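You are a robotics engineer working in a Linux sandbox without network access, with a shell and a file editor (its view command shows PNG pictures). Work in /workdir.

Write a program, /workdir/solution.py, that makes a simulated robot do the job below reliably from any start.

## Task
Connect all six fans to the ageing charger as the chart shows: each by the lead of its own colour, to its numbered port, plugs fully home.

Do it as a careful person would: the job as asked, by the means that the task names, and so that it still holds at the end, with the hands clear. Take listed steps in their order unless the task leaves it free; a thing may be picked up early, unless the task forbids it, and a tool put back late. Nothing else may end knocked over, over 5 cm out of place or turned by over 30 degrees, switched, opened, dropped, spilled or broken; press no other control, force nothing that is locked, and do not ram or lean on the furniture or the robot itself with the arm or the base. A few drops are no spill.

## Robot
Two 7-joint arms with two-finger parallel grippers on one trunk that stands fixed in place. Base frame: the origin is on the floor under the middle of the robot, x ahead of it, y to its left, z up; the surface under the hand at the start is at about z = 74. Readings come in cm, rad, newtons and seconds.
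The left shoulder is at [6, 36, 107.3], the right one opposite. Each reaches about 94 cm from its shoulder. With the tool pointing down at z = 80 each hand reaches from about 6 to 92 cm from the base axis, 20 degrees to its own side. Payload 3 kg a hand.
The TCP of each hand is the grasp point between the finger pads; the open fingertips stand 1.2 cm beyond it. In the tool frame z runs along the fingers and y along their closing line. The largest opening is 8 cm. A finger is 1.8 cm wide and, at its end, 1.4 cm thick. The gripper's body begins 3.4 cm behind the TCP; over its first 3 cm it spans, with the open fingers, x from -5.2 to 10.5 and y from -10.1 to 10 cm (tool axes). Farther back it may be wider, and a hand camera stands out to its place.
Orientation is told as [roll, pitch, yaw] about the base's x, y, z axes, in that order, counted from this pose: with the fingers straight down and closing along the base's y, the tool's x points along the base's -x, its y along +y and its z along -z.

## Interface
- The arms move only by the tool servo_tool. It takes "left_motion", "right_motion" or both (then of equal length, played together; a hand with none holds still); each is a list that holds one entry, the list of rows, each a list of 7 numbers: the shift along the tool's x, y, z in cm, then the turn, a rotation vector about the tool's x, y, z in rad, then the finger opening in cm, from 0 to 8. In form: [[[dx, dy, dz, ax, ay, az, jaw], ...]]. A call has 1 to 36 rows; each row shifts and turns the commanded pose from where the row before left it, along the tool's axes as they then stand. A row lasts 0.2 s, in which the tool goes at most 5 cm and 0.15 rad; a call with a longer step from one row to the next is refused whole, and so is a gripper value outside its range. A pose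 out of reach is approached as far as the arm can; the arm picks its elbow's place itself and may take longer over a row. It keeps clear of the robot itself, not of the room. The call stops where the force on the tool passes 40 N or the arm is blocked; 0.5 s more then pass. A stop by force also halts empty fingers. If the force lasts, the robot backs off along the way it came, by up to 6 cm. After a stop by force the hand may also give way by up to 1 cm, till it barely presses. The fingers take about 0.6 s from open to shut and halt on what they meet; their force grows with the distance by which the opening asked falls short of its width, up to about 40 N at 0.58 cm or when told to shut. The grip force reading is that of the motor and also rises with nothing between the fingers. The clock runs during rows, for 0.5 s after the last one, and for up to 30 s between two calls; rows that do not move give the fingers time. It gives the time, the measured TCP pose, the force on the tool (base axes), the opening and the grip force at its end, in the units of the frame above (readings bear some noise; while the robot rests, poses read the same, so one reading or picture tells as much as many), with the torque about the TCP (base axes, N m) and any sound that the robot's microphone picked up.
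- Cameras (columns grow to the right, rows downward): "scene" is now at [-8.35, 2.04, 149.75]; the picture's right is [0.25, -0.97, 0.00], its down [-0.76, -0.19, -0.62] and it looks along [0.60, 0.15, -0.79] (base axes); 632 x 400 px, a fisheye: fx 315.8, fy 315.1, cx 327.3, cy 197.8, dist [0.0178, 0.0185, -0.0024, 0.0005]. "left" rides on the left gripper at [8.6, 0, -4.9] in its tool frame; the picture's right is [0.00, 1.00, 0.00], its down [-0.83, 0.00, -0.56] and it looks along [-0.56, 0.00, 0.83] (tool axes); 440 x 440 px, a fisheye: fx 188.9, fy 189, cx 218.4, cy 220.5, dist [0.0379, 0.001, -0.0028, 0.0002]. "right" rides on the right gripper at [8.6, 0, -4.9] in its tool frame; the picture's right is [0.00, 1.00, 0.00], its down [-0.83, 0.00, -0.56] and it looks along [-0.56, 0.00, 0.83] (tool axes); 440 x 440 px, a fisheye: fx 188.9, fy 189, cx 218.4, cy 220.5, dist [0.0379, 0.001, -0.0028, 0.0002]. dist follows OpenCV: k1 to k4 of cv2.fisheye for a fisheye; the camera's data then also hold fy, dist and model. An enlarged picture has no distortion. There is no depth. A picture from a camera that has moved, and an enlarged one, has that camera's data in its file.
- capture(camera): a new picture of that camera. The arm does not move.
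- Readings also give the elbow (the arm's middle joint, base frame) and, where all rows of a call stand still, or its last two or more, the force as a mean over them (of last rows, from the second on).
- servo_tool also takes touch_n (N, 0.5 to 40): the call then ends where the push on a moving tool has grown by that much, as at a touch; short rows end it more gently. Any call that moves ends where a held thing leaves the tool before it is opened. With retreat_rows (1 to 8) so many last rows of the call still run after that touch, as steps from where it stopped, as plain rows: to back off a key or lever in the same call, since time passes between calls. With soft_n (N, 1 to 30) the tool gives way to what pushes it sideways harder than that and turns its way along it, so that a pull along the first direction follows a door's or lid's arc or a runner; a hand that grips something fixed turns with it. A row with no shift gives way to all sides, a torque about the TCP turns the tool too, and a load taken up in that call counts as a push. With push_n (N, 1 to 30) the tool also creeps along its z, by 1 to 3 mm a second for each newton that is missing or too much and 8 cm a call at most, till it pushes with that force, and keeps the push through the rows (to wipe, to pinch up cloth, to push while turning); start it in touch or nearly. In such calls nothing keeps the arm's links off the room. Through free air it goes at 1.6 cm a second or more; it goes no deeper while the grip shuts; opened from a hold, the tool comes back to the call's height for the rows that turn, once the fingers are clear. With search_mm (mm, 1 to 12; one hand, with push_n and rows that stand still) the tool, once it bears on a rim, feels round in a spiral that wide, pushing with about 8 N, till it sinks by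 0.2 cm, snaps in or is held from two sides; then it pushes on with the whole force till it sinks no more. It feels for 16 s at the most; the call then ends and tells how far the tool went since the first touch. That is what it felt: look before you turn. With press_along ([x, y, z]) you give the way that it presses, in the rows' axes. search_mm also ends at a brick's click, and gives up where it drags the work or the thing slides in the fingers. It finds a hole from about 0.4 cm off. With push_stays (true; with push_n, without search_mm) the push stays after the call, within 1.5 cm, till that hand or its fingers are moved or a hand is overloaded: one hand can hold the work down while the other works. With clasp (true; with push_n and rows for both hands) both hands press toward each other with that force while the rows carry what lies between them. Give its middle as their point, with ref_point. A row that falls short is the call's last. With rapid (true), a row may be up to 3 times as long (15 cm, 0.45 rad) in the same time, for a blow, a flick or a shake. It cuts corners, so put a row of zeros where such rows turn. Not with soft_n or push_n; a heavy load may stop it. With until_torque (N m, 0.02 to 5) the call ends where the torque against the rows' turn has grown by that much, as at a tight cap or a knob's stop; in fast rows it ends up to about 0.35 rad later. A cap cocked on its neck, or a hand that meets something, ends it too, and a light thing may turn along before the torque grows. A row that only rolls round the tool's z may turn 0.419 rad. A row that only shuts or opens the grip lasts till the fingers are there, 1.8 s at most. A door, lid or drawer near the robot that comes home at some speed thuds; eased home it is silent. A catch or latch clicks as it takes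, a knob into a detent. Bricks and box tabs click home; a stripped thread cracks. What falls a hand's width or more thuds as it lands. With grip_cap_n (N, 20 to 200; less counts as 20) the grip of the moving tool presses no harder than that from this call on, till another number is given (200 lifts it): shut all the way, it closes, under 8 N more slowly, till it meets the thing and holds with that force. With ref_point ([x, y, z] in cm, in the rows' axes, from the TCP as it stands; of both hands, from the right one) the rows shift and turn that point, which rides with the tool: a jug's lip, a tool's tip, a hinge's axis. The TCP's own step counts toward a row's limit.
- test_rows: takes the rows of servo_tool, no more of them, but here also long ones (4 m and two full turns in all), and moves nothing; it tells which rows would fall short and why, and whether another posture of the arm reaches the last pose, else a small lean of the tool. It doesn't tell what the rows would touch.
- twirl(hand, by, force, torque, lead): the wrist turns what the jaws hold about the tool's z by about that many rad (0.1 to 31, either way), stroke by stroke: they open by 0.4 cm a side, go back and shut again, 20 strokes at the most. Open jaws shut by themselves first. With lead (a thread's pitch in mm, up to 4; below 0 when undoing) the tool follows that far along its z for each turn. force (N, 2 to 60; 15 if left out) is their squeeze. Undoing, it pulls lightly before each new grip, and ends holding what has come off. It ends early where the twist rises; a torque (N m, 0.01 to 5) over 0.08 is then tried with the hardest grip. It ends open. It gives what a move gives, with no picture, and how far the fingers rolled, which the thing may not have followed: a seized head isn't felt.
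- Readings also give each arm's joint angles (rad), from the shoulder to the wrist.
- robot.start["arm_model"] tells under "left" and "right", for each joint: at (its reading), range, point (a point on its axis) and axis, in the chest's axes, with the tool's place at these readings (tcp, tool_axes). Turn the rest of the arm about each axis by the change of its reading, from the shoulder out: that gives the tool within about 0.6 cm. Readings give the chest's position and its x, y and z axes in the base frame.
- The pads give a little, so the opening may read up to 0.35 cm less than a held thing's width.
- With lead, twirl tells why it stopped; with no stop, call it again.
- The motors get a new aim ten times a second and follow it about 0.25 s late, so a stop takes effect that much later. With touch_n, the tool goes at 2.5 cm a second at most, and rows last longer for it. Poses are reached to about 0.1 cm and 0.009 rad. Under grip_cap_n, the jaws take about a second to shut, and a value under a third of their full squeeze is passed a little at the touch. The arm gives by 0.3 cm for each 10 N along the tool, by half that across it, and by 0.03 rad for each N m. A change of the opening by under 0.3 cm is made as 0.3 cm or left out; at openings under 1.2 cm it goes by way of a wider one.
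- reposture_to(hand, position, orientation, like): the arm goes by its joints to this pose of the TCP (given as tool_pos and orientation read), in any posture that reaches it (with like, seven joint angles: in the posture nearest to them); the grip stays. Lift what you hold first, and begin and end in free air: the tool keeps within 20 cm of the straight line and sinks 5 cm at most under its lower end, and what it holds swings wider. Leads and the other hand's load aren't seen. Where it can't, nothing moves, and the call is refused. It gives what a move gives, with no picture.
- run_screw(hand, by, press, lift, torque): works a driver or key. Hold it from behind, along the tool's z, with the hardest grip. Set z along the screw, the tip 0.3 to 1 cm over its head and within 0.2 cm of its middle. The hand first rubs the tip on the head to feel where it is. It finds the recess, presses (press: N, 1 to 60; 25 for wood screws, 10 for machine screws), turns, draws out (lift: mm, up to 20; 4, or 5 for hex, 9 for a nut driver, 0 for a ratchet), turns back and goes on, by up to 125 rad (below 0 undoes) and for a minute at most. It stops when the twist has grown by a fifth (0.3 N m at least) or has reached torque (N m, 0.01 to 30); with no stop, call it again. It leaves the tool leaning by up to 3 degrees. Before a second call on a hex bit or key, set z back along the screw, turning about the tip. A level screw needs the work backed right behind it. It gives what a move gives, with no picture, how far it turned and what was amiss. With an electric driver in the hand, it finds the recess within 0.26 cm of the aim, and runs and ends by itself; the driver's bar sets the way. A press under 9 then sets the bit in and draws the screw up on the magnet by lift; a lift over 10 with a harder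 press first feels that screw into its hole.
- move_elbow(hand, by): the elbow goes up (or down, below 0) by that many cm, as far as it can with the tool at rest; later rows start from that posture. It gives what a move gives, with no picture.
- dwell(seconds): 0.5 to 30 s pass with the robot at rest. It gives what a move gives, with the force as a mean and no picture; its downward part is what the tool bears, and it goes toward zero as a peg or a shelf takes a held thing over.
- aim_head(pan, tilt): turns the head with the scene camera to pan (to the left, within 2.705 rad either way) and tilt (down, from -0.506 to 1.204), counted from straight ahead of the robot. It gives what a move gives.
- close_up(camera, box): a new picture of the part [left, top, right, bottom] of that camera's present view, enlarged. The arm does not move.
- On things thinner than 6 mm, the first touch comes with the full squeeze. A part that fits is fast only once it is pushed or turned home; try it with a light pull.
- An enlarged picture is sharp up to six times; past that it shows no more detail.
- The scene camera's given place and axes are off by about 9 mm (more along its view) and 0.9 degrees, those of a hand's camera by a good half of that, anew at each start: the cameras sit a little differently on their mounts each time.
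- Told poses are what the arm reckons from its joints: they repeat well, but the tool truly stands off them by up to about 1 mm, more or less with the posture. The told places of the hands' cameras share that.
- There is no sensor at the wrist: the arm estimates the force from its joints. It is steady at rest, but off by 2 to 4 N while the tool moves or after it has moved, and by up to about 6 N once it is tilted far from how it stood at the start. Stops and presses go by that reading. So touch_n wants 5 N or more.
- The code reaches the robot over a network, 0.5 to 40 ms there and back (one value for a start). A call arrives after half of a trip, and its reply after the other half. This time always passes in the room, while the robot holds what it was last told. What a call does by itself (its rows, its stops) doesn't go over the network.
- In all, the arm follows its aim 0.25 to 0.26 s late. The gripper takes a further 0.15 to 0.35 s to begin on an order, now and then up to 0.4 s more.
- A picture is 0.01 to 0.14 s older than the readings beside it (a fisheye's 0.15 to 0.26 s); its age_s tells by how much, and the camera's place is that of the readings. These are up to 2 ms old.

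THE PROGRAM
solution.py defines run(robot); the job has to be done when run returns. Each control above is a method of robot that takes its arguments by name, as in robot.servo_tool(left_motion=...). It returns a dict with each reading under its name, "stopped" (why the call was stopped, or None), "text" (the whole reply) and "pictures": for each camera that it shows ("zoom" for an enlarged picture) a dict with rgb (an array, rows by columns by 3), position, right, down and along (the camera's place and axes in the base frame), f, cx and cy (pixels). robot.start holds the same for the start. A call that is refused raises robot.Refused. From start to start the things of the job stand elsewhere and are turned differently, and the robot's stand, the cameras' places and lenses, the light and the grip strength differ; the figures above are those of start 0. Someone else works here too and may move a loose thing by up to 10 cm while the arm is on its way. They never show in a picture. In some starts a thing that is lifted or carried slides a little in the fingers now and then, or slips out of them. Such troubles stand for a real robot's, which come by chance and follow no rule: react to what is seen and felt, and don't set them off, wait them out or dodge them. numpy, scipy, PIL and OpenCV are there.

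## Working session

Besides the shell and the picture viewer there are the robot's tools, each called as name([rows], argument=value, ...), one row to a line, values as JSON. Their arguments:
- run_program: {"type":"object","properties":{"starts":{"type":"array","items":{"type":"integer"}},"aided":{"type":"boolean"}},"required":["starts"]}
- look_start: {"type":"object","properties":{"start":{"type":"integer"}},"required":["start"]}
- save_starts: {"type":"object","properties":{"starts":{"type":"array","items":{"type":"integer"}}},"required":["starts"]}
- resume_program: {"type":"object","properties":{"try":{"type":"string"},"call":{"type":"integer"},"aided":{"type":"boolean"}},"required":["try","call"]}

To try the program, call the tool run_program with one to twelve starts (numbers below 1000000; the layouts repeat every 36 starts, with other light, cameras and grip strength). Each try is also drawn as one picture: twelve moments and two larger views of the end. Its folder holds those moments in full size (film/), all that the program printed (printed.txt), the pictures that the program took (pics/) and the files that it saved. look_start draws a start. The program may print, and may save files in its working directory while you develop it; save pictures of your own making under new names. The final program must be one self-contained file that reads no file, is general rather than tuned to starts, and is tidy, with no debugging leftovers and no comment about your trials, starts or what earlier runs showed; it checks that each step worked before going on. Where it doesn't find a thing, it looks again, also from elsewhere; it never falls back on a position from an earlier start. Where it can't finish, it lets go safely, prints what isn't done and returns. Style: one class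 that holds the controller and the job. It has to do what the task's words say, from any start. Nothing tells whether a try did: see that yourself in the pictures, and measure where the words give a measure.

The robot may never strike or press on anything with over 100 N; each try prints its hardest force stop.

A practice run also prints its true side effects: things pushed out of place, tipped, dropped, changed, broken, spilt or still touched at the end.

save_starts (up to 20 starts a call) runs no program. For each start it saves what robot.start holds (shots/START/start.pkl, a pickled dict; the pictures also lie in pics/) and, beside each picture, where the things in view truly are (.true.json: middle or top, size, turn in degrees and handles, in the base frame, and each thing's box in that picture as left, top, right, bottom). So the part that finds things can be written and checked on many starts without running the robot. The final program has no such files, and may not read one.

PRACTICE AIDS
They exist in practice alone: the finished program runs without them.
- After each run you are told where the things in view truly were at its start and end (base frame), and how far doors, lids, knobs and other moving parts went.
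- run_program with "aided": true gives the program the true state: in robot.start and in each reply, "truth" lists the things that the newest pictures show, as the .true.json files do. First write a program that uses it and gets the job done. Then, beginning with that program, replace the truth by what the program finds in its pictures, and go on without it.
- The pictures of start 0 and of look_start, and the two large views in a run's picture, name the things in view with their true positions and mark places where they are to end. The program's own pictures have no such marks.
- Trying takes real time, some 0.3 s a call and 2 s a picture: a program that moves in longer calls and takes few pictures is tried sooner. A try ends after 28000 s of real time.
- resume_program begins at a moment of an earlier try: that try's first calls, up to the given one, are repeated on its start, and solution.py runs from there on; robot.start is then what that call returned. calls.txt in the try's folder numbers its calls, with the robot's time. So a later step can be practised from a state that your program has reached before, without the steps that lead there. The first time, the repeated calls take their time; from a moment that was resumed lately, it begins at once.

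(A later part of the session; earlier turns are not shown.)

run_program(starts=[370,365,372,377,379,361,378,383,366,371,373,384])

```text
start 370: the program ran to its end; ended at 1187 s after 867 calls; force stops 0; side effects: none; picture: runs/045_start370/film.png
truly, at the start (base frame, cm): blue charge lead middle [45.5, 21.7, 74.2]; blue wide plug middle [57.1, 13.9, 74.4], turned -116.0 degrees; blue narrow plug middle [58.8, 17.5, 74.4], turned -116.0 degrees; yellow charge lead middle [43.0, 8.3, 74.2]; yellow wide plug middle [56.7, 5.8, 74.4], turned -92.0 degrees; yellow narrow plug middle [56.8, 9.7, 74.4], turned -92.0 degrees; green charge lead middle [44.1, -1.9, 74.3]; green wide plug middle [58.2, -2.3, 74.4], turned -86.0 degrees; green narrow plug middle [57.3, 1.4, 74.4], turned -74.0 degrees; purple charge lead middle [45.0, -8.0, 74.2]; purple wide plug middle [58.2, -9.9, 74.4], turned -93.0 degrees; purple narrow plug middle [57.9, -13.7, 74.4], turned -101.0 degrees; white charge lead middle [44.2, -27.0, 74.2]; white wide plug middle [55.1, -18.4, 74.4], turned -60.0 degrees; white narrow plug middle [57.1, -21.8, 74.4], turned -60.0 degrees; pink charge lead middle [45.5, -41.6, 74.2]
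truly, at the end (base frame, cm): blue charge lead middle [49.6, 8.8, 76.0]; blue wide plug middle [61.7, -3.4, 78.0], turned -94.0 degrees; blue narrow plug middle [61.9, 20.5, 79.0], turned -90.0 degrees; yellow charge lead middle [49.7, 1.8, 75.8]; yellow wide plug middle [61.7, -9.5, 78.0], turned -88.0 degrees; yellow narrow plug middle [61.9, 13.5, 79.0], turned -90.0 degrees; green charge lead middle [50.2, -1.5, 75.7]; green wide plug middle [61.8, -0.5, 78.0], turned -90.0 degrees; green narrow plug middle [61.9, 6.5, 79.0], turned -90.0 degrees; purple charge lead middle [50.1, -14.0, 75.9]; purple wide plug middle [61.8, -15.5, 78.0], turned -90.0 degrees; purple narrow plug middle [61.6, -22.6, 79.0], turned -90.0 degrees; white charge lead middle [49.6, -18.3, 75.9]; white wide plug middle [61.8, -6.5, 78.0], turned -90.0 degrees; white narrow plug middle [61.9, -29.4, 79.0], turned -90.0 degrees; pink charge lead middle [46.2, 0.3, 76.1]
Not done: the pink lead is not fully home in its fan.
seated 11 attempts 30 real 1331

start 365: the program ran to its end; ended at 587 s after 454 calls; force stops 0; side effects: none; picture: runs/045_start365/film.png
truly, at the start (base frame, cm): blue charge lead middle [37.8, 14.4, 74.2]; blue wide plug middle [51.6, 12.6, 74.4], turned -89.0 degrees; blue narrow plug middle [51.5, 16.6, 74.4], turned -89.0 degrees; yellow charge lead middle [40.9, -1.6, 74.2]; yellow wide plug middle [54.8, -0.5, 74.4], turned -77.0 degrees; yellow narrow plug middle [53.9, 3.4, 74.4], turned -77.0 degrees; green charge lead middle [40.3, -10.5, 74.4]; green wide plug middle [54.0, -10.5, 74.4], turned -90.0 degrees; green narrow plug middle [53.7, -6.6, 74.4], turned -85.0 degrees; purple charge lead middle [43.2, -13.0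, 74.3]; purple wide plug middle [57.3, -14.5, 74.4], turned -98.0 degrees; purple narrow plug middle [55.9, -18.0, 74.4], turned -106.0 degrees; white charge lead middle [43.5, -16.2, 74.5]; white wide plug middle [56.7, -22.8, 74.4], turned -124.0 degrees; white narrow plug middle [52.8, -25.0, 74.4], turned -116.0 degrees; pink charge lead middle [38.3, -41.7, 74.2]
truly, at the end (base frame, cm): blue charge lead middle [49.5, 3.8, 76.2]; blue wide plug middle [61.5, -8.5, 78.0], turned -90.0 degrees; blue narrow plug middle [61.9, 15.5, 79.0], turned -90.0 degrees; yellow charge lead middle [49.6, -2.7, 76.0]; yellow wide plug middle [61.7, -14.5, 78.0], turned -89.0 degrees; yellow narrow plug middle [61.9, 8.5, 79.0], turned -90.0 degrees; green charge lead middle [48.4, -1.8, 75.9]; green wide plug middle [61.8, -5.5, 78.0], turned -90.0 degrees; green narrow plug middle [61.9, 1.5, 79.0], turned -90.0 degrees; purple charge lead middle [48.6, -23.5, 75.6]; purple wide plug middle [61.7, -20.5, 77.9], turned -89.0 degrees; purple narrow plug middle [61.9, -27.5, 79.0], turned -90.0 degrees; white charge lead middle [49.5, -23.0, 76.0]; white wide plug middle [61.7, -11.5, 78.0], turned -90.0 degrees; white narrow plug middle [61.9, -34.5, 79.0], turned -90.0 degrees; pink charge lead middle [49.7, -29.8, 76.2]
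All six fans are connected as the chart shows.
seated 12 attempts 12 real 728

start 372: the program ran to its end; ended at 667 s after 515 calls; force stops 0; side effects: none; picture: runs/045_start372/film.png
truly, at the start (base frame, cm): blue charge lead middle [42.9, 23.6, 74.3]; blue wide plug middle [56.9, 25.1, 74.4], turned -75.0 degrees; blue narrow plug middle [55.4, 29.1, 74.4], turned -81.0 degrees; yellow charge lead middle [44.1, 23.3, 74.2]; yellow wide plug middle [54.8, 14.1, 74.4], turned -121.0 degrees; yellow narrow plug middle [56.7, 17.7, 74.4], turned -122.0 degrees; green charge lead middle [46.1, 4.9, 74.2]; green wide plug middle [60.0, 4.5, 74.4], turned -83.0 degrees; green narrow plug middle [59.5, 8.5, 74.4], turned -83.0 degrees; purple charge lead middle [49.8, -7.7, 74.2]; purple wide plug middle [63.2, -4.2, 74.4], turned -84.0 degrees; purple narrow plug middle [63.6, -8.2, 74.4], turned -84.0 degrees; white charge lead middle [48.0, -22.5, 74.3]; white wide plug middle [59.4, -14.5, 74.4], turned -68.0 degrees; white narrow plug middle [61.0, -17.8, 74.4], turned -69.0 degrees; pink charge lead middle [46.6, -20.9, 74.3]
truly, at the end (base frame, cm): blue charge lead middle [54.7, 18.6, 76.0]; blue wide plug middle [66.7, 6.5, 78.0], turned -90.0 degrees; blue narrow plug middle [66.9, 30.5, 79.0], turned -90.0 degrees; yellow charge lead middle [54.6, 11.7, 76.0]; yellow wide plug middle [66.7, 0.4, 78.0], turned -87.0 degrees; yellow narrow plug middle [66.9, 23.4, 79.0], turned -90.0 degrees; green charge lead middle [54.0, 10.1, 75.7]; green wide plug middle [66.7, 9.6, 78.0], turned -92.0 degrees; green narrow plug middle [66.9, 16.4, 79.0], turned -90.0 degrees; purple charge lead middle [53.6, -10.0, 75.5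]; purple wide plug middle [66.7, -5.5, 78.0], turned -90.0 degrees; purple narrow plug middle [66.9, -12.5, 79.0], turned -90.0 degrees; white charge lead middle [55.1, -7.0, 76.1]; white wide plug middle [66.7, 3.5, 78.0], turned -90.0 degrees; white narrow plug middle [66.9, -19.4, 79.0], turned -91.0 degrees; pink charge lead middle [58.4, -12.6, 76.9]
All six fans are connected as the chart shows.
seated 12 attempts 14 real 925

start 377: the program ran to its end; ended at 716 s after 535 calls; force stops 1, the hardest at 40 N; side effects: none; picture: runs/045_start377/film.png
truly, at the start (base frame, cm): blue charge lead middle [37.3, 18.9, 74.1]; blue wide plug middle [50.7, 22.6, 74.4], turned -66.0 degrees; blue narrow plug middle [49.1, 26.3, 74.4], turned -66.0 degrees; yellow charge lead middle [46.6, 16.9, 74.2]; yellow wide plug middle [60.3, 19.8, 74.4], turned -70.0 degrees; yellow narrow plug middle [58.9, 23.5, 74.4], turned -70.0 degrees; green charge lead middle [48.9, 7.4, 74.2]; green wide plug middle [62.0, 2.6, 74.4], turned -102.0 degrees; green narrow plug middle [62.8, 6.6, 74.4], turned -102.0 degrees; purple charge lead middle [48.8, -7.0, 74.2]; purple wide plug middle [61.9, -2.1, 74.4], turned -78.0 degrees; purple narrow plug middle [62.7, -6.0, 74.4], turned -80.0 degrees; white charge lead middle [49.1, -5.9, 74.3]; white wide plug middle [61.1, -12.8, 74.4], turned -125.0 degrees; white narrow plug middle [58.8, -16.0, 74.4], turned -125.0 degrees; pink charge lead middle [45.0, -19.5, 74.2]
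truly, at the end (base frame, cm): blue charge lead middle [54.6, 18.3, 76.0]; blue wide plug middle [66.7, 6.5, 78.0], turned -91.0 degrees; blue narrow plug middle [66.9, 30.5, 79.0], turned -90.0 degrees; yellow charge lead middle [54.5, 12.2, 76.3]; yellow wide plug middle [66.7, 0.5, 78.0], turned -91.0 degrees; yellow narrow plug middle [66.9, 23.5, 79.0], turned -90.0 degrees; green charge lead middle [53.5, 13.8, 75.9]; green wide plug middle [66.7, 9.5, 78.0], turned -90.0 degrees; green narrow plug middle [66.9, 16.4, 79.0], turned -90.0 degrees; purple charge lead middle [55.6, -5.8, 75.7]; purple wide plug middle [66.7, -5.6, 78.0], turned -86.0 degrees; purple narrow plug middle [66.9, -12.5, 79.0], turned -90.0 degrees; white charge lead middle [55.8, -9.2, 76.0]; white wide plug middle [66.7, 3.6, 78.0], turned -93.0 degrees; white narrow plug middle [66.9, -19.5, 79.0], turned -90.0 degrees; pink charge lead middle [54.7, -14.9, 76.2]
All six fans are connected as the chart shows.
seated 12 attempts 18 real 903

start 379: the program ran to its end; ended at 2470 s after 1711 calls; force stops 0; side effects: none; picture: runs/045_start379/film.png
truly, at the start (base frame, cm): blue charge lead middle [45.2, 13.5, 74.2]; blue wide plug middle [58.3, 8.8, 74.4], turned -101.0 degrees; blue narrow plug middle [59.1, 12.8, 74.4], turned -101.0 degrees; yellow charge lead middle [53.4, 13.4, 74.3]; yellow wide plug middle [67.0, 14.2, 74.4], turned -79.0 degrees; yellow narrow plug middle [66.2, 18.2, 74.4], turned -79.0 degrees; green charge lead middle [57.5, -0.3, 74.3]; green wide plug middle [69.7, 6.3, 74.4], turned -54.0 degrees; green narrow plug middle [67.3, 9.5, 74.4], turned -54.0 degrees; purple charge lead middle [52.4, -3.1, 74.3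]; purple wide plug middle [66.2, -5.0, 74.4], turned -106.0 degrees; purple narrow plug middle [65.1, -9.0, 74.4], turned -105.0 degrees; white charge lead middle [48.2, -15.9, 74.3]; white wide plug middle [62.1, -13.0, 74.4], turned -88.0 degrees; white narrow plug middle [61.8, -16.9, 74.4], turned -90.0 degrees; pink charge lead middle [47.8, -19.5, 74.3]
truly, at the end (base frame, cm): blue charge lead middle [61.6, 8.9, 76.3]; blue wide plug middle [71.7, 1.4, 78.0], turned -89.0 degrees; blue narrow plug middle [71.9, 25.3, 79.0], turned -88.0 degrees; yellow charge lead middle [61.2, 5.5, 76.1]; yellow wide plug middle [71.7, -4.4, 78.0], turned -92.0 degrees; yellow narrow plug middle [71.9, 18.5, 79.0], turned -89.0 degrees; green charge lead middle [56.0, -4.3, 75.6]; green wide plug middle [71.6, 4.4, 78.0], turned -88.0 degrees; green narrow plug middle [47.0, -20.8, 74.8], turned -152.0 degrees; purple charge lead middle [59.6, -9.9, 75.7]; purple wide plug middle [71.7, -10.5, 78.0], turned -90.0 degrees; purple narrow plug middle [71.9, -17.5, 79.0], turned -90.0 degrees; white charge lead middle [59.6, -14.3, 75.9]; white wide plug middle [71.7, -1.5, 78.0], turned -90.0 degrees; white narrow plug middle [71.9, -24.6, 79.0], turned -89.0 degrees; pink charge lead middle [52.6, -22.6, 75.8]
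Not done: the green lead is not fully home in its fan.
Not done: the pink lead is not fully home in the charger.
seated 10 attempts 55 real 2565

start 361: the program ran to its end; ended at 687 s after 542 calls; force stops 0; side effects: none; picture: runs/045_start361/film.png
truly, at the start (base frame, cm): blue charge lead middle [45.4, 10.7, 74.2]; blue wide plug middle [58.8, 14.0, 74.4], turned -67.0 degrees; blue narrow plug middle [57.5, 17.8, 74.4], turned -67.0 degrees; yellow charge lead middle [43.9, 3.1, 74.2]; yellow wide plug middle [58.0, 2.6, 74.4], turned -86.0 degrees; yellow narrow plug middle [57.1, 6.6, 74.4], turned -85.0 degrees; green charge lead middle [47.1, -7.1, 74.2]; green wide plug middle [60.9, -5.3, 74.4], turned -74.0 degrees; green narrow plug middle [59.7, -1.5, 74.4], turned -74.0 degrees; purple charge lead middle [48.5, -11.5, 74.3]; purple wide plug middle [62.0, -14.1, 74.4], turned -114.0 degrees; purple narrow plug middle [60.4, -17.7, 74.4], turned -114.0 degrees; white charge lead middle [38.6, -14.1, 74.2]; white wide plug middle [52.5, -13.7, 74.4], turned -97.0 degrees; white narrow plug middle [52.0, -17.6, 74.4], turned -97.0 degrees; pink charge lead middle [43.8, -31.9, 74.2]
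truly, at the end (base frame, cm): blue charge lead middle [54.6, 8.8, 76.2]; blue wide plug middle [66.8, -3.5, 78.0], turned -90.0 degrees; blue narrow plug middle [66.9, 20.5, 79.0], turned -90.0 degrees; yellow charge lead middle [54.6, 1.9, 76.1]; yellow wide plug middle [66.7, -9.5, 77.9], turned -89.0 degrees; yellow narrow plug middle [66.9, 13.5, 79.0], turned -90.0 degrees; green charge lead middle [53.5, 2.7, 75.7]; green wide plug middle [66.7, -0.5, 77.9], turned -90.0 degrees; green narrow plug middle [66.9, 6.5, 79.0], turned -90.0 degrees; purple charge lead middle [53.8, -20.3, 75.9]; purple wide plug middle [66.7, -15.5, 78.0], turned -90.0 degrees; purple narrow plug middle [66.9, -22.5, 79.0], turned -90.0 degrees; white charge lead middle [54.9, -18.8, 76.5]; white wide plug middle [66.8, -6.5, 78.0], turned -90.0 degrees; white narrow plug middle [66.9, -29.6, 79.0], turned -90.0 degrees; pink charge lead middle [54.7, -24.8, 76.3]
All six fans are connected as the chart shows.
seated 12 attempts 14 real 881

start 378: the program ran to its end; ended at 721 s after 564 calls; force stops 0; side effects: none; picture: runs/045_start378/film.png
truly, at the start (base frame, cm): blue charge lead middle [44.5, 35.9, 74.2]; blue wide plug middle [54.9, 26.5, 74.4], turned -118.0 degrees; blue narrow plug middle [57.3, 30.5, 74.4], turned -122.0 degrees; yellow charge lead middle [49.0, 27.8, 74.3]; yellow wide plug middle [61.4, 21.7, 74.4], turned -110.0 degrees; yellow narrow plug middle [62.7, 25.4, 74.4], turned -109.0 degrees; green charge lead middle [48.7, 6.9, 74.2]; green wide plug middle [62.4, 9.5, 74.4], turned -71.0 degrees; green narrow plug middle [61.0, 13.2, 74.4], turned -71.0 degrees; purple charge lead middle [48.3, -5.0, 74.2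]; purple wide plug middle [60.9, 1.0, 74.4], turned -74.0 degrees; purple narrow plug middle [62.0, -2.8, 74.4], turned -74.0 degrees; white charge lead middle [44.8, -10.2, 74.2]; white wide plug middle [58.3, -8.7, 74.4], turned -81.0 degrees; white narrow plug middle [58.8, -12.5, 74.4], turned -93.0 degrees; pink charge lead middle [38.2, -22.0, 74.2]
truly, at the end (base frame, cm): blue charge lead middle [54.7, 24.0, 76.0]; blue wide plug middle [66.7, 11.5, 78.0], turned -90.0 degrees; blue narrow plug middle [66.9, 35.5, 79.0], turned -90.0 degrees; yellow charge lead middle [54.5, 17.3, 76.1]; yellow wide plug middle [66.7, 5.5, 77.9], turned -90.0 degrees; yellow narrow plug middle [66.9, 28.5, 79.0], turned -90.0 degrees; green charge lead middle [53.5, 17.9, 75.7]; green wide plug middle [66.7, 14.6, 78.0], turned -93.0 degrees; green narrow plug middle [66.9, 21.6, 79.0], turned -90.0 degrees; purple charge lead middle [53.4, -4.2, 75.8]; purple wide plug middle [66.7, -0.6, 78.0], turned -86.0 degrees; purple narrow plug middle [66.9, -7.5, 79.0], turned -90.0 degrees; white charge lead middle [54.8, -4.6, 76.1]; white wide plug middle [66.8, 8.5, 78.0], turned -90.0 degrees; white narrow plug middle [66.9, -14.5, 79.0], turned -90.0 degrees; pink charge lead middle [54.7, -8.4, 76.3]
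All six fans are connected as the chart shows.
seated 12 attempts 17 real 904

start 383: the program ran to its end; ended at 732 s after 563 calls; force stops 0; side effects: none; picture: runs/045_start383/film.png
truly, at the start (base frame, cm): blue charge lead middle [51.0, 36.6, 74.2]; blue wide plug middle [61.2, 27.0, 74.4], turned -125.0 degrees; blue narrow plug middle [63.5, 30.3, 74.4], turned -125.0 degrees; yellow charge lead middle [45.2, 18.9, 74.2]; yellow wide plug middle [56.8, 11.4, 74.4], turned -111.0 degrees; yellow narrow plug middle [58.7, 15.2, 74.4], turned -115.0 degrees; green charge lead middle [55.0, 21.5, 74.2]; green wide plug middle [66.5, 13.6, 74.4], turned -116.0 degrees; green narrow plug middle [68.2, 17.2, 74.4], turned -116.0 degrees; purple charge lead middle [54.7, 11.4, 74.2]; purple wide plug middle [67.2, 7.4, 74.4], turned -124.0 degrees; purple narrow plug middle [66.6, 3.1, 74.4], turned -117.0 degrees; white charge lead middle [54.0, -6.7, 74.2]; white wide plug middle [66.9, -12.0, 74.4], turned -121.0 degrees; white narrow plug middle [64.8, -15.4, 74.4], turned -121.0 degrees; pink charge lead middle [50.3, -22.6, 74.2]
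truly, at the end (base frame, cm): blue charge lead middle [59.7, 18.7, 76.1]; blue wide plug middle [71.8, 6.5, 78.0], turned -90.0 degrees; blue narrow plug middle [71.9, 30.5, 79.0], turned -90.0 degrees; yellow charge lead middle [59.4, 11.6, 75.9]; yellow wide plug middle [71.7, 0.6, 77.8], turned -92.0 degrees; yellow narrow plug middle [71.9, 23.4, 79.0], turned -89.0 degrees; green charge lead middle [59.3, 16.8, 75.7]; green wide plug middle [71.7, 9.5, 78.0], turned -91.0 degrees; green narrow plug middle [71.9, 16.6, 79.0], turned -90.0 degrees; purple charge lead middle [60.9, -3.0, 76.0]; purple wide plug middle [71.8, -5.5, 78.0], turned -90.0 degrees; purple narrow plug middle [71.9, -12.4, 78.9], turned -91.0 degrees; white charge lead middle [59.7, -8.4, 75.7]; white wide plug middle [71.7, 3.5, 78.0], turned -91.0 degrees; white narrow plug middle [71.9, -19.5, 79.0], turned -90.0 degrees; pink charge lead middle [59.8, -14.4, 76.0]
All six fans are connected as the chart shows.
seated 12 attempts 17 real 972

start 366: the program ran to its end; ended at 556 s after 441 calls; force stops 0; side effects: none; picture: runs/045_start366/film.png
truly, at the start (base frame, cm): blue charge lead middle [43.4, 24.9, 74.2]; blue wide plug middle [57.3, 24.0, 74.4], turned -85.0 degrees; blue narrow plug middle [56.9, 28.0, 74.4], turned -85.0 degrees; yellow charge lead middle [38.3, 18.0, 74.2]; yellow wide plug middle [51.5, 13.6, 74.4], turned -100.0 degrees; yellow narrow plug middle [52.2, 17.6, 74.4], turned -100.0 degrees; green charge lead middle [44.3, 10.2, 74.2]; green wide plug middle [57.5, 5.9, 74.4], turned -100.0 degrees; green narrow plug middle [58.1, 9.8, 74.4], turned -100.0 degrees; purple charge lead middle [42.3, -8.7, 74.2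]; purple wide plug middle [53.7, -3.1, 74.4], turned -90.0 degrees; purple narrow plug middle [56.9, -6.7, 74.4], turned -73.0 degrees; white charge lead middle [36.9, -10.3, 74.3]; white wide plug middle [50.7, -10.4, 74.5], turned -99.0 degrees; white narrow plug middle [50.1, -14.8, 74.4], turned -93.0 degrees; pink charge lead middle [43.9, -22.1, 74.2]
truly, at the end (base frame, cm): blue charge lead middle [49.6, 18.7, 76.1]; blue wide plug middle [61.8, 6.5, 78.0], turned -90.0 degrees; blue narrow plug middle [61.9, 30.4, 79.0], turned -90.0 degrees; yellow charge lead middle [49.8, 11.4, 75.9]; yellow wide plug middle [61.7, 0.4, 78.0], turned -88.0 degrees; yellow narrow plug middle [61.9, 23.4, 79.0], turned -90.0 degrees; green charge lead middle [48.6, 14.6, 75.7]; green wide plug middle [61.7, 9.5, 78.0], turned -91.0 degrees; green narrow plug middle [61.9, 16.5, 79.0], turned -90.0 degrees; purple charge lead middle [48.8, -11.8, 75.8]; purple wide plug middle [61.7, -5.6, 78.0], turned -85.0 degrees; purple narrow plug middle [61.9, -12.5, 79.0], turned -90.0 degrees; white charge lead middle [49.5, -8.1, 75.9]; white wide plug middle [61.7, 3.5, 78.0], turned -91.0 degrees; white narrow plug middle [61.9, -19.5, 78.9], turned -90.0 degrees; pink charge lead middle [49.6, -14.8, 76.3]
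All six fans are connected as the chart shows.
seated 12 attempts 12 real 752

start 371: the program ran to its end; ended at 126 s after 93 calls; force stops 0; side effects: none; picture: runs/045_start371/film.png
truly, at the start (base frame, cm): blue charge lead middle [40.9, 30.3, 74.2]; blue wide plug middle [53.5, 24.4, 74.4], turned -107.0 degrees; blue narrow plug middle [54.6, 28.3, 74.4], turned -107.0 degrees; yellow charge lead middle [45.6, 21.6, 74.3]; yellow wide plug middle [58.6, 18.7, 74.4], turned -103.0 degrees; yellow narrow plug middle [59.5, 22.6, 74.4], turned -103.0 degrees; green charge lead middle [44.4, 13.1, 74.2]; green wide plug middle [57.2, 7.6, 74.4], turned -105.0 degrees; green narrow plug middle [58.2, 11.4, 74.4], turned -105.0 degrees; purple charge lead middle [48.5, -1.9, 74.2]; purple wide plug middle [62.4, -0.7, 74.4], turned -93.0 degrees; purple narrow plug middle [62.0, -4.6, 74.4], turned -95.0 degrees; white charge lead middle [46.1, -7.1, 74.3]; white wide plug middle [59.4, -11.7, 74.4], turned -116.0 degrees; white narrow plug middle [57.3, -15.2, 74.4], turned -118.0 degrees; pink charge lead middle [41.2, -28.1, 74.2]
truly, at the end (base frame, cm): blue charge lead middle [40.9, 30.3, 74.2]; blue wide plug middle [53.5, 24.4, 74.4], turned -107.0 degrees; blue narrow plug middle [54.6, 28.3, 74.4], turned -107.0 degrees; yellow charge lead middle [45.6, 21.6, 74.3]; yellow wide plug middle [58.6, 18.7, 74.4], turned -103.0 degrees; yellow narrow plug middle [59.5, 22.6, 74.4], turned -103.0 degrees; green charge lead middle [44.4, 13.1, 74.2]; green wide plug middle [57.2, 7.6, 74.4], turned -105.0 degrees; green narrow plug middle [58.2, 11.4, 74.4], turned -105.0 degrees; purple charge lead middle [48.5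, -1.9, 74.2]; purple wide plug middle [62.4, -0.7, 74.4], turned -93.0 degrees; purple narrow plug middle [62.0, -4.6, 74.4], turned -95.0 degrees; white charge lead middle [46.1, -7.1, 74.3]; white wide plug middle [59.4, -11.7, 74.4], turned -116.0 degrees; white narrow plug middle [57.3, -15.2, 74.4], turned -118.0 degrees; pink charge lead middle [41.2, -28.1, 74.2]
Not done: the blue lead is not fully home in the charger.
Not done: the blue lead is not fully home in its fan.
Not done: the yellow lead is not fully home in the charger.
Not done: the yellow lead is not fully home in its fan.
Not done: the green lead is not fully home in the charger.
Not done: the green lead is not fully home in its fan.
Not done: the purple lead is not fully home in the charger.
Not done: the purple lead is not fully home in its fan.
Not done: the white lead is not fully home in the charger.
Not done: the white lead is not fully home in its fan.
Not done: the pink lead is not fully home in the charger.
Not done: the pink lead is not fully home in its fan.
seated 0 attempts 0 real 130

start 373: the program ran to its end; ended at 556 s after 434 calls; force stops 0; side effects: none; picture: runs/045_start373/film.png
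truly, at the start (base frame, cm): blue charge lead middle [58.4, 37.6, 74.2]; blue wide plug middle [69.7, 29.4, 74.4], turned -118.0 degrees; blue narrow plug middle [71.5, 32.9, 74.4], turned -118.0 degrees; yellow charge lead middle [51.6, 15.9, 74.2]; yellow wide plug middle [65.6, 16.0, 74.4], turned -81.0 degrees; yellow narrow plug middle [64.9, 19.9, 74.4], turned -81.0 degrees; green charge lead middle [57.4, 10.0, 74.2]; green wide plug middle [69.4, 7.8, 74.4], turned -120.0 degrees; green narrow plug middle [71.4, 11.3, 74.4], turned -120.0 degrees; purple charge lead middle [54.1, -4.9, 74.2]; purple wide plug middle [67.7, -2.0, 74.4], turned -86.0 degrees; purple narrow plug middle [67.9, -6.0, 74.4], turned -86.0 degrees; white charge lead middle [54.1, -18.2, 74.4]; white wide plug middle [66.6, -11.7, 74.4], turned -69.0 degrees; white narrow plug middle [67.5, -15.6, 74.4], turned -72.0 degrees; pink charge lead middle [51.1, -19.0, 74.2]
truly, at the end (base frame, cm): blue charge lead middle [64.6, 18.8, 76.1]; blue wide plug middle [76.7, 6.5, 78.0], turned -90.0 degrees; blue narrow plug middle [76.9, 30.4, 79.0], turned -90.0 degrees; yellow charge lead middle [64.6, 11.9, 76.0]; yellow wide plug middle [76.7, 0.4, 78.0], turned -87.0 degrees; yellow narrow plug middle [76.9, 23.5, 79.0], turned -90.0 degrees; green charge lead middle [63.6, 12.3, 75.7]; green wide plug middle [76.7, 9.5, 78.0], turned -91.0 degrees; green narrow plug middle [76.9, 16.4, 79.0], turned -90.0 degrees; purple charge lead middle [63.4, -9.4, 75.8]; purple wide plug middle [76.7, -5.6, 78.0], turned -86.0 degrees; purple narrow plug middle [76.9, -12.5, 79.0], turned -90.0 degrees; white charge lead middle [64.7, -9.0, 76.0]; white wide plug middle [76.8, 3.5,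 78.0], turned -90.0 degrees; white narrow plug middle [76.9, -19.5, 79.0], turned -90.0 degrees; pink charge lead middle [67.9, -17.2, 76.9]
All six fans are connected as the chart shows.
seated 12 attempts 13 real 780

start 384: the program ran to its end; ended at 631 s after 482 calls; force stops 0; side effects: none; picture: runs/045_start384/film.png
truly, at the start (base frame, cm): blue charge lead middle [40.9, 14.0, 74.2]; blue wide plug middle [53.4, 20.0, 74.4], turned -56.0 degrees; blue narrow plug middle [51.2, 23.3, 74.4], turned -56.0 degrees; yellow charge lead middle [38.1, 16.8, 74.3]; yellow wide plug middle [48.9, 8.0, 74.4], turned -120.0 degrees; yellow narrow plug middle [50.8, 11.5, 74.4], turned -121.0 degrees; green charge lead middle [43.9, -4.7, 74.3]; green wide plug middle [57.0, -2.6, 74.4], turned -77.0 degrees; green narrow plug middle [56.9, 1.4, 74.4], turned -73.0 degrees; purple charge lead middle [40.9, -11.0, 74.2]; purple wide plug middle [54.7, -9.2, 74.4], turned -89.0 degrees; purple narrow plug middle [54.7, -13.2, 74.4], turned -91.0 degrees; white charge lead middle [39.3, -21.0, 74.2]; white wide plug middle [53.2, -19.6, 74.4], turned -92.0 degrees; white narrow plug middle [53.0, -23.6, 74.4], turned -92.0 degrees; pink charge lead middle [39.2, -31.2, 74.2]
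truly, at the end (base frame, cm): blue charge lead middle [49.6, 13.6, 76.1]; blue wide plug middle [61.7, 1.5, 78.0], turned -90.0 degrees; blue narrow plug middle [61.9, 25.5, 79.0], turned -90.0 degrees; yellow charge lead middle [49.6, 7.0, 75.9]; yellow wide plug middle [61.7, -4.6, 78.0], turned -86.0 degrees; yellow narrow plug middle [61.9, 18.5, 79.0], turned -90.0 degrees; green charge lead middle [52.9, 1.7, 76.2]; green wide plug middle [61.7, 4.6, 78.0], turned -93.0 degrees; green narrow plug middle [61.9, 11.5, 79.0], turned -90.0 degrees; purple charge lead middle [48.7, -12.2, 75.7]; purple wide plug middle [61.7, -10.5, 77.9], turned -89.0 degrees; purple narrow plug middle [61.9, -17.5, 79.0], turned -90.0 degrees; white charge lead middle [49.6, -13.2, 76.1]; white wide plug middle [61.7, -1.5, 78.0], turned -90.0 degrees; white narrow plug middle [61.9, -24.5, 79.0], turned -90.0 degrees; pink charge lead middle [49.6, -19.9, 76.1]
All six fans are connected as the chart shows.
seated 12 attempts 13 real 764
```

```bash
cd /workdir && ls && ls runs | tail -30 && wc -l src/*.py
```

```text
ba0.py
base.py
body.py
brief.py
build.sh
dev.py
devjob.py
devtail.py
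ed.py
final.py
job.py
lv.py
mkfinal.py
mkres.py
mv.py
pics
runs
shots
show.py
solution.py
src
start0
t1.py
t2.py
t3.py
t4.py
t5.py
t6.py
t7.py
t8.py
t9.py
tmp
042_start125
042_start153
042_start154
042_start181
042_start192
042_start196
042_start219
042_start85
043_start154
044_start18
044_start19
044_start192
044_start20
044_start21
044_start22
044_start23
044_start24
044_start25
045_start361
045_start365
045_start366
045_start370
045_start371
045_start372
045_start373
045_start377
045_start378
045_start379
045_start383
045_start384
   96 src/00_head.py
  218 src/10_arms.py
  199 src/20_survey.py
  168 src/30_find.py
  132 src/40_fit.py
  298 src/50_grasp.py
  189 src/60_insert.py
  138 src/70_job.py
 1438 total
```

```bash
cd /workdir && cat src/00_head.py src/10_arms.py
```

```text
"""Connects six fans to the ageing charger, as the chart behind it shows.

Lengths are in cm. Poses are 4 x 4 matrices with x ahead, y to the left and z up:
the bench's origin lies on the table under the middle of the charger's face, a hand's at its
TCP, a port's in its mouth and a plug's in the middle of its body, with x toward the metal.
"""
import collections
import contextlib
import functools
import itertools

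import cv2
import numpy as np
from scipy import ndimage
from scipy.optimize import least_squares, linear_sum_assignment
from scipy.spatial.transform import Rotation

# The robot
HANDS = ("left", "right")
SIDE = {"left": 1, "right": -1}
TOOL_AXES = np.diag([-1.0, 1.0, -1.0])
FINGER_TIP, FINGER_WIDTH, FINGER_THICKNESS, PAD_TOP = 1.2, 1.8, 1.65, 0.6
WRIST_REACH, WRIST_RANGE = 70.5, (-3.0, 1.9)
TABLE_Z = 74.0

# The leads: the wide plug goes into the charger, the narrow one into the fan
ENDS = ("wide", "narrow")
PLUG_SIZE = {"wide": (2.6, 1.6, 0.8), "narrow": (2.35, 1.2, 0.65)}
ROUNDING = 0.15
METAL = {"wide": 0.9, "narrow": 0.65}
LEAD_COLOURS = {"blue": (0.8, 1.3, 1.85), "yellow": (2.4, 2.0, 0.58), "green": (0.8, 1.55, 1.1),
                "purple": (1.38, 1.02, 1.7), "white": (2.5, 2.35, 2.2), "pink": (2.2, 1.33, 1.5)}
COLOURS = tuple(LEAD_COLOURS)

# The bench, in its own axes, and the chart's digits as 5 x 8 patterns of ink
PORT_SIZE = {"wide": (1.33, 0.58), "narrow": (0.96, 0.38)}
RECESS = {"wide": 0.0, "narrow": 0.15}
CHARGER_PORTS = [(0.0, y, 4.0) for y in (7.5, 4.5, 1.5, -1.5, -4.5, -7.5)]
FAN_PORTS = [(0.0, y, 5.0) for y in (28.5, 21.5, 14.5, -14.5, -21.5, -28.5)]
FAN_COLOURS = {"blue": (0.95, 1.01, 1.04), "yellow": (1.24, 1.08, 0.67), "green": (0.94, 1.08, 0.99),
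               "purple": (1.01, 0.96, 1.03), "white": (1.04, 1.0, 0.96), "pink": (1.19, 0.91, 0.9)}
CHART_X = 15.0
DIGITS = ("15982 99993 24994 02995 02996 01898 01899 01799", "49960 99794 98395 22594 02980 18920 49854 69999",
          "49961 99695 33496 00993 11497 79199 59799 17994", "18981 29991 39891 58593 86593 98896 66798 00295",
          "99992 89662 79651 69796 23198 79289 59798 16884", "48861 88694 98152 99772 79797 79298 59698 17994")

# Looking: the head's (pan, tilt), a hand camera's (distance, bearing, elevation), and labels of pixels
HEAD_VIEWS = ((0.0, 0.8), (0.3, 0.75), (-0.3, 0.75), (0.0, 0.55), (0.0, 1.0))
CHARGER_VIEWS = ((23, -0.2, 0.7), (18, 0.4, 0.65), (15, -0.2, 1.0), (18, -0.9, 0.65),
                 (27, -0.3, 0.8), (21, 0.1, 0.55), (30, 0, 0.7))
RACK_VIEWS = ((17, 0, 0.6), (20, -0.3, 0.6), (14, 0.2, 0.7))
BARE, ITSELF, UNSEEN = -1, -2, -3
CELL = 0.12

# Handling: heights over the table, grips, the (roll, height) that tips a cable off a finger, and patience
SAFE_HEIGHT, CARRY_HEIGHT, LAY_HEIGHT = 10.5, 8.0, 1.4
LOW_TIP, HIGH_TIP = 0.12, 0.42
REAR_HOLD = -1.8
SKEWS = (0, 0.15, -0.15, 0.3, -0.3, 0.6, -0.6, 0.85, -0.85, 1.1, -1.1)
TIPS = ((0.8, 11), (1.1, 13), (1.3, 14), (1.3, 17))
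STILL = 4
ATTEMPTS, ROUNDS = 16, 12


def pose(x=0.0, y=0.0, z=0.0, roll=0.0, pitch=0.0, yaw=0.0):
    matrix = np.eye(4)
    matrix[:3, :3] = Rotation.from_euler("xyz", [roll, pitch, yaw]).as_matrix()
    matrix[:3, 3] = x, y, z
    return matrix


def angles(matrix):
    return Rotation.from_matrix(matrix[:3, :3]).as_euler("xyz")


def placed(matrix, points):
    return np.asarray(points, float) @ matrix[:3, :3].T + matrix[:3, 3]


def inverse(matrix):
    return np.linalg.inv(matrix)


def lifted(matrix, height):
    """The pose, raised to at least that height over the table."""
    return pose(z=max(0, TABLE_Z + height - matrix[2, 3])) @ matrix


def levelled(matrix, height):
    """The pose, set upright at that height over the table."""
    return pose(*matrix[:2, 3], TABLE_Z + height, yaw=angles(matrix)[2])


def grid(*axes):
    return np.stack(np.meshgrid(*axes, indexing="ij"), -1)


class ChargerJob:
    def __init__(self, robot):
        self.robot = robot
        self.state = robot.start
        self.aim = {hand: self.hand_pose(hand) for hand in HANDS}
        self.jaw = {hand: 8.0 for hand in HANDS}
        self.snapped = self.in_doubt = False
        self.shoulders = {hand: np.add(robot.start["chest position"], robot.start["arm_model"][hand]["point"][0])
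                          for hand in HANDS}
        self.posture = {hand: [float(angle) for angle in robot.start[hand + "_joint angles"]] for hand in HANDS}
        self.lens = {hand: robot.start["pictures"][hand] for hand in HANDS}
        self.mount = {hand: inverse(self.aim[hand]) @ self.told_pose(self.lens[hand]) for hand in HANDS}
        self.mount_error = {camera: np.eye(4) for camera in HANDS + ("scene",)}
        self.balance = {camera: np.ones(3, np.float32) for camera in self.mount_error}
        self.bench = None
        self.benches = {}
        self.ports = {}
        self.plugs = {}
        self.seated = set()
        self.barred = collections.defaultdict(list)
        self.attempts = collections.Counter()
        self.missed = collections.defaultdict(list)
        self.awkward = collections.defaultdict(list)
        self.presses = collections.Counter()
        self.unable = {}
        self.slack = {}
        self.chart = {}
        self.active = None

    # ---------------------------------------------------------------- arms

    def call(self, control, **arguments):
        self.state = getattr(self.robot, control)(**arguments)
        self.snapped |= "snap" in str(self.state.get("heard"))
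        self.in_doubt |= "pop" in str(self.state.get("heard"))
        return self.state["stopped"]

    def hand_pose(self, hand):
        return pose(*self.state[hand + "_tool_pos"], *self.state[hand + "_orientation"])

    def force(self, hand):
        return np.array(self.state[hand + "_ft_force"])

    def rows(self, hand, targets, step, turn):
        """The rows that lead through the poses; a wide turn goes the way round that the wrist allows."""
        here, rows, targets = self.aim[hand].copy(), [], list(targets)
        while targets:
            turning = (self.wrist_angle(hand, targets[0]) - self.wrist_angle(hand, here)) * SIDE[hand]
            detour = pose(*here[:3, 3], *angles(here) + [0, 0, np.sign(turning)])
            target = detour if abs(turning) > 2 else targets.pop(0)
            shift = target[:3, 3] - here[:3, 3]
            spin = Rotation.from_matrix(here[:3, :3].T @ target[:3, :3]).as_rotvec()
            count = int(max(1, np.ceil(np.linalg.norm(shift) / step), np.ceil(np.linalg.norm(spin) / turn)))
            axes = here[:3, :3]
            for _ in range(count):
                rows.append([*(TOOL_AXES @ axes.T @ shift / count), *(TOOL_AXES @ spin / count), self.jaw[hand]])
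                axes = axes @ Rotation.from_rotvec(spin / count).as_matrix()
            here = target
        return [[float(value) for value in row] for row in rows]

    def move(self, hand, *targets, jaw=None, step=4.8, turn=0.145, settle=0, pressing=False, **options):
        """Moves through the poses; returns why it was stopped, or None."""
        if jaw is not None:
            self.jaw[hand] = float(np.clip(jaw, 0, 8))
        rows = self.rows(hand, targets, step, turn) + [[0.0] * 6 + [self.jaw[hand]]] * settle
        for first in range(0, len(rows), 36):
            stopped = self.call("servo_tool", **{hand + "_motion": [rows[first:first + 36]]}, **options)
            if stopped:
                if "blocked" in stopped:
                    self.call("move_elbow", hand=hand, by=20)
                self.aim[hand] = self.hand_pose(hand)
                return stopped
        if targets:
            self.aim[hand] = targets[-1]
        if pressing or self.arrived(hand):
            return None
        self.call("dwell", seconds=1)
        if self.arrived(hand):
            return None
        self.note("fell short", hand, (inverse(self.aim[hand]) @ self.hand_pose(hand))[:3, 3], angles(inverse(self.aim[hand]) @ self.hand_pose(hand)), self.force(hand))
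        self.aim[hand] = self.hand_pose(hand)
        return "fell short"

    def arrived(self, hand):
        off = inverse(self.aim[hand]) @ self.hand_pose(hand)
        return np.linalg.norm(off[:3, 3]) < 0.85 and np.linalg.norm(angles(off)) < 0.04

    def overreach(self, hand, target):
        """By how much the wrist would have to go beyond its easy reach for this pose."""
        x, y, z = placed(inverse(target), self.shoulders[hand]) - [0, 0, 20.7]
        return np.hypot(np.hypot(x, y) - 8.8, z) - WRIST_REACH

    def wrist_angle(self, hand, target):
        """The angle of the arm's last joint that gives the hand this heading."""
        x, y, _ = target[:3, 3] - self.shoulders[hand]
        least = np.mean(WRIST_RANGE) - np.pi
        return ((angles(target)[2] - np.arctan2(y, x)) * SIDE[hand] - least) % (2 * np.pi) + least

    def wrist_turns(self, hand, target):
        return WRIST_RANGE[0] < self.wrist_angle(hand, target) < WRIST_RANGE[1]

    def within_reach(self, hand, target):
        """The pose, drawn toward the arm's own side of the trunk as far as its reach asks."""
        while self.overreach(hand, target) > 0 and target[0, 3] > 30:
            target = pose(-0.4, 0.2 * SIDE[hand]) @ target
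        return target

    def set_jaw(self, hand, opening):
        self.move(hand, jaw=opening, settle=1, pressing=True)
        return self.state[hand + "_grip_width"]

    def ease_open(self, hand, opening):
        """Opens the fingers in small steps; returns why they were stopped, or None."""
        width = self.state[hand + "_grip_width"]
        for step in np.linspace(width, opening, max(1, int((opening - width) / 0.45)) + 1)[1:]:
            if stopped := self.move(hand, jaw=step, settle=1, pressing=True):
                return stopped
        return None

    def raised(self, hand, height):
        return lifted(self.aim[hand], height)

    def travel(self, hand, target, height):
        """Rises and goes through free air to a pose, in a new posture if need be; returns whether it got near."""
        def near():
            off = inverse(target) @ self.hand_pose(hand)
            return np.linalg.norm(off[:3, 3]) < 8 and np.linalg.norm(angles(off)) < 0.3

        stopped = self.move(hand, self.raised(hand, height), target, settle=STILL)
        if stopped and "limit" in stopped:
            raise RuntimeError(f"the {hand} hand met something")
        if not near():
            target = lifted(target, 20)
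            self.move(hand, self.raised(hand, 20))
            with contextlib.suppress(self.robot.Refused):
                self.call("reposture_to", hand=hand, position=target[:3, 3].tolist(),
                          orientation=angles(target).tolist(), like=self.posture[hand])
                self.aim[hand] = self.hand_pose(hand)
        self.aim[hand] = pose(*(self.hand_pose(hand) - self.aim[hand])[:3, 3] / 2) @ self.aim[hand]
        return near()

    def park(self, hand):
        if not self.travel(hand, pose(44, 47 * SIDE[hand], TABLE_Z + 26), 17):
            raise RuntimeError(f"the {hand} arm can't make way")
        if self.active == hand:
            self.active = None

    def use(self, hand):
        if self.active not in (None, hand):
            self.park(self.active)
        self.active = hand
        self.bench = self.benches.get(hand, self.bench)

    # ---------------------------------------------------------------- cameras

    @staticmethod
    def told_pose(picture):
        matrix = np.eye(4)
        axes = np.array([picture["right"], picture["down"], picture["along"]], float).T
        matrix[:3, :3] = Rotation.from_matrix(axes).as_matrix()
        matrix[:3, 3] = picture["position"]
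        return matrix

    def as_view(self, camera, picture):
        view = dict(picture, camera=camera, told=self.told_pose(picture))
        view["pose"] = view["told"] @ self.mount_error[camera]
        if camera in HANDS:
            view["hand"] = view["told"] @ inverse(self.mount[camera])
        return view

    def capture(self, camera):
        return self.as_view(camera, self.robot.capture(camera=camera)["pictures"][camera])

    def close_up(self, camera, points, whole=None):
        """An enlarged view of the part of the room that holds these points."""
        if whole is None:
            whole = dict(self.lens[camera], pose=self.hand_pose(camera) @ self.mount[camera] @ self.mount_error[camera])
        pixels = self.project(whole, np.reshape(points, (-1, 3)))
        size = np.array(whole["rgb"].shape[1::-1])
        low = np.clip(np.floor(pixels.min(0)), 0, size - 24)
        high = np.clip(np.ceil(pixels.max(0)), low + 23, size - 1)
        reply = self.robot.close_up(camera=camera, box=[int(value) for value in (*low, *high)])
        return self.as_view(camera, reply["pictures"]["zoom"])

    @staticmethod
    def project(view, points):
        local = (np.asarray(points, float) - view["pose"][:3, 3]) @ view["pose"][:3, :3]
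        if view.get("model") == "fisheye":
            across = np.maximum(np.linalg.norm(local[..., :2], axis=-1), 1e-9)
            angle = np.arctan2(across, local[..., 2])
            scale = angle * np.polyval([*view["dist"][::-1], 1], angle ** 2) / across
        else:
            scale = 1 / np.maximum(local[..., 2], 1e-3)
        return local[..., :2] * scale[..., None] * [view["f"], view.get("fy", view["f"])] + [view["cx"], view["cy"]]

    @staticmethod
    def on_plane(view, pixels, point, normal):
        """Where the rays through these pixels of an enlarged view meet a plane."""
        pixels = np.asarray(pixels, float)
        local = np.concatenate([(pixels - [view["cx"], view["cy"]]) / view["f"], np.ones_like(pixels[..., :1])], -1)
        rays, origin = local @ view["pose"][:3, :3].T, view["pose"][:3, 3]
        return origin + rays * (((point - origin) @ normal) / (rays @ normal))[..., None]

    @staticmethod
    def sample(image, pixels, outside=0.0):
        pixels = np.asarray(pixels, np.float32)
        flat = pixels.reshape(-1, pixels.shape[-2], 2)
        values = cv2.remap(image, flat[..., 0], flat[..., 1], cv2.INTER_LINEAR, borderValue=(outside,) * 3)
        return values.reshape(pixels.shape[:-1] + image.shape[2:])

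    def seen_at(self, view, points, image=None, outside=0.0):
        image = view["rgb"].astype(np.float32) if image is None else image
        return self.sample(image, self.project(view, points), outside)

    @staticmethod
    def box(frame, xs, ys, zs):
        return placed(frame, grid(xs, ys, zs).reshape(-1, 3))
```

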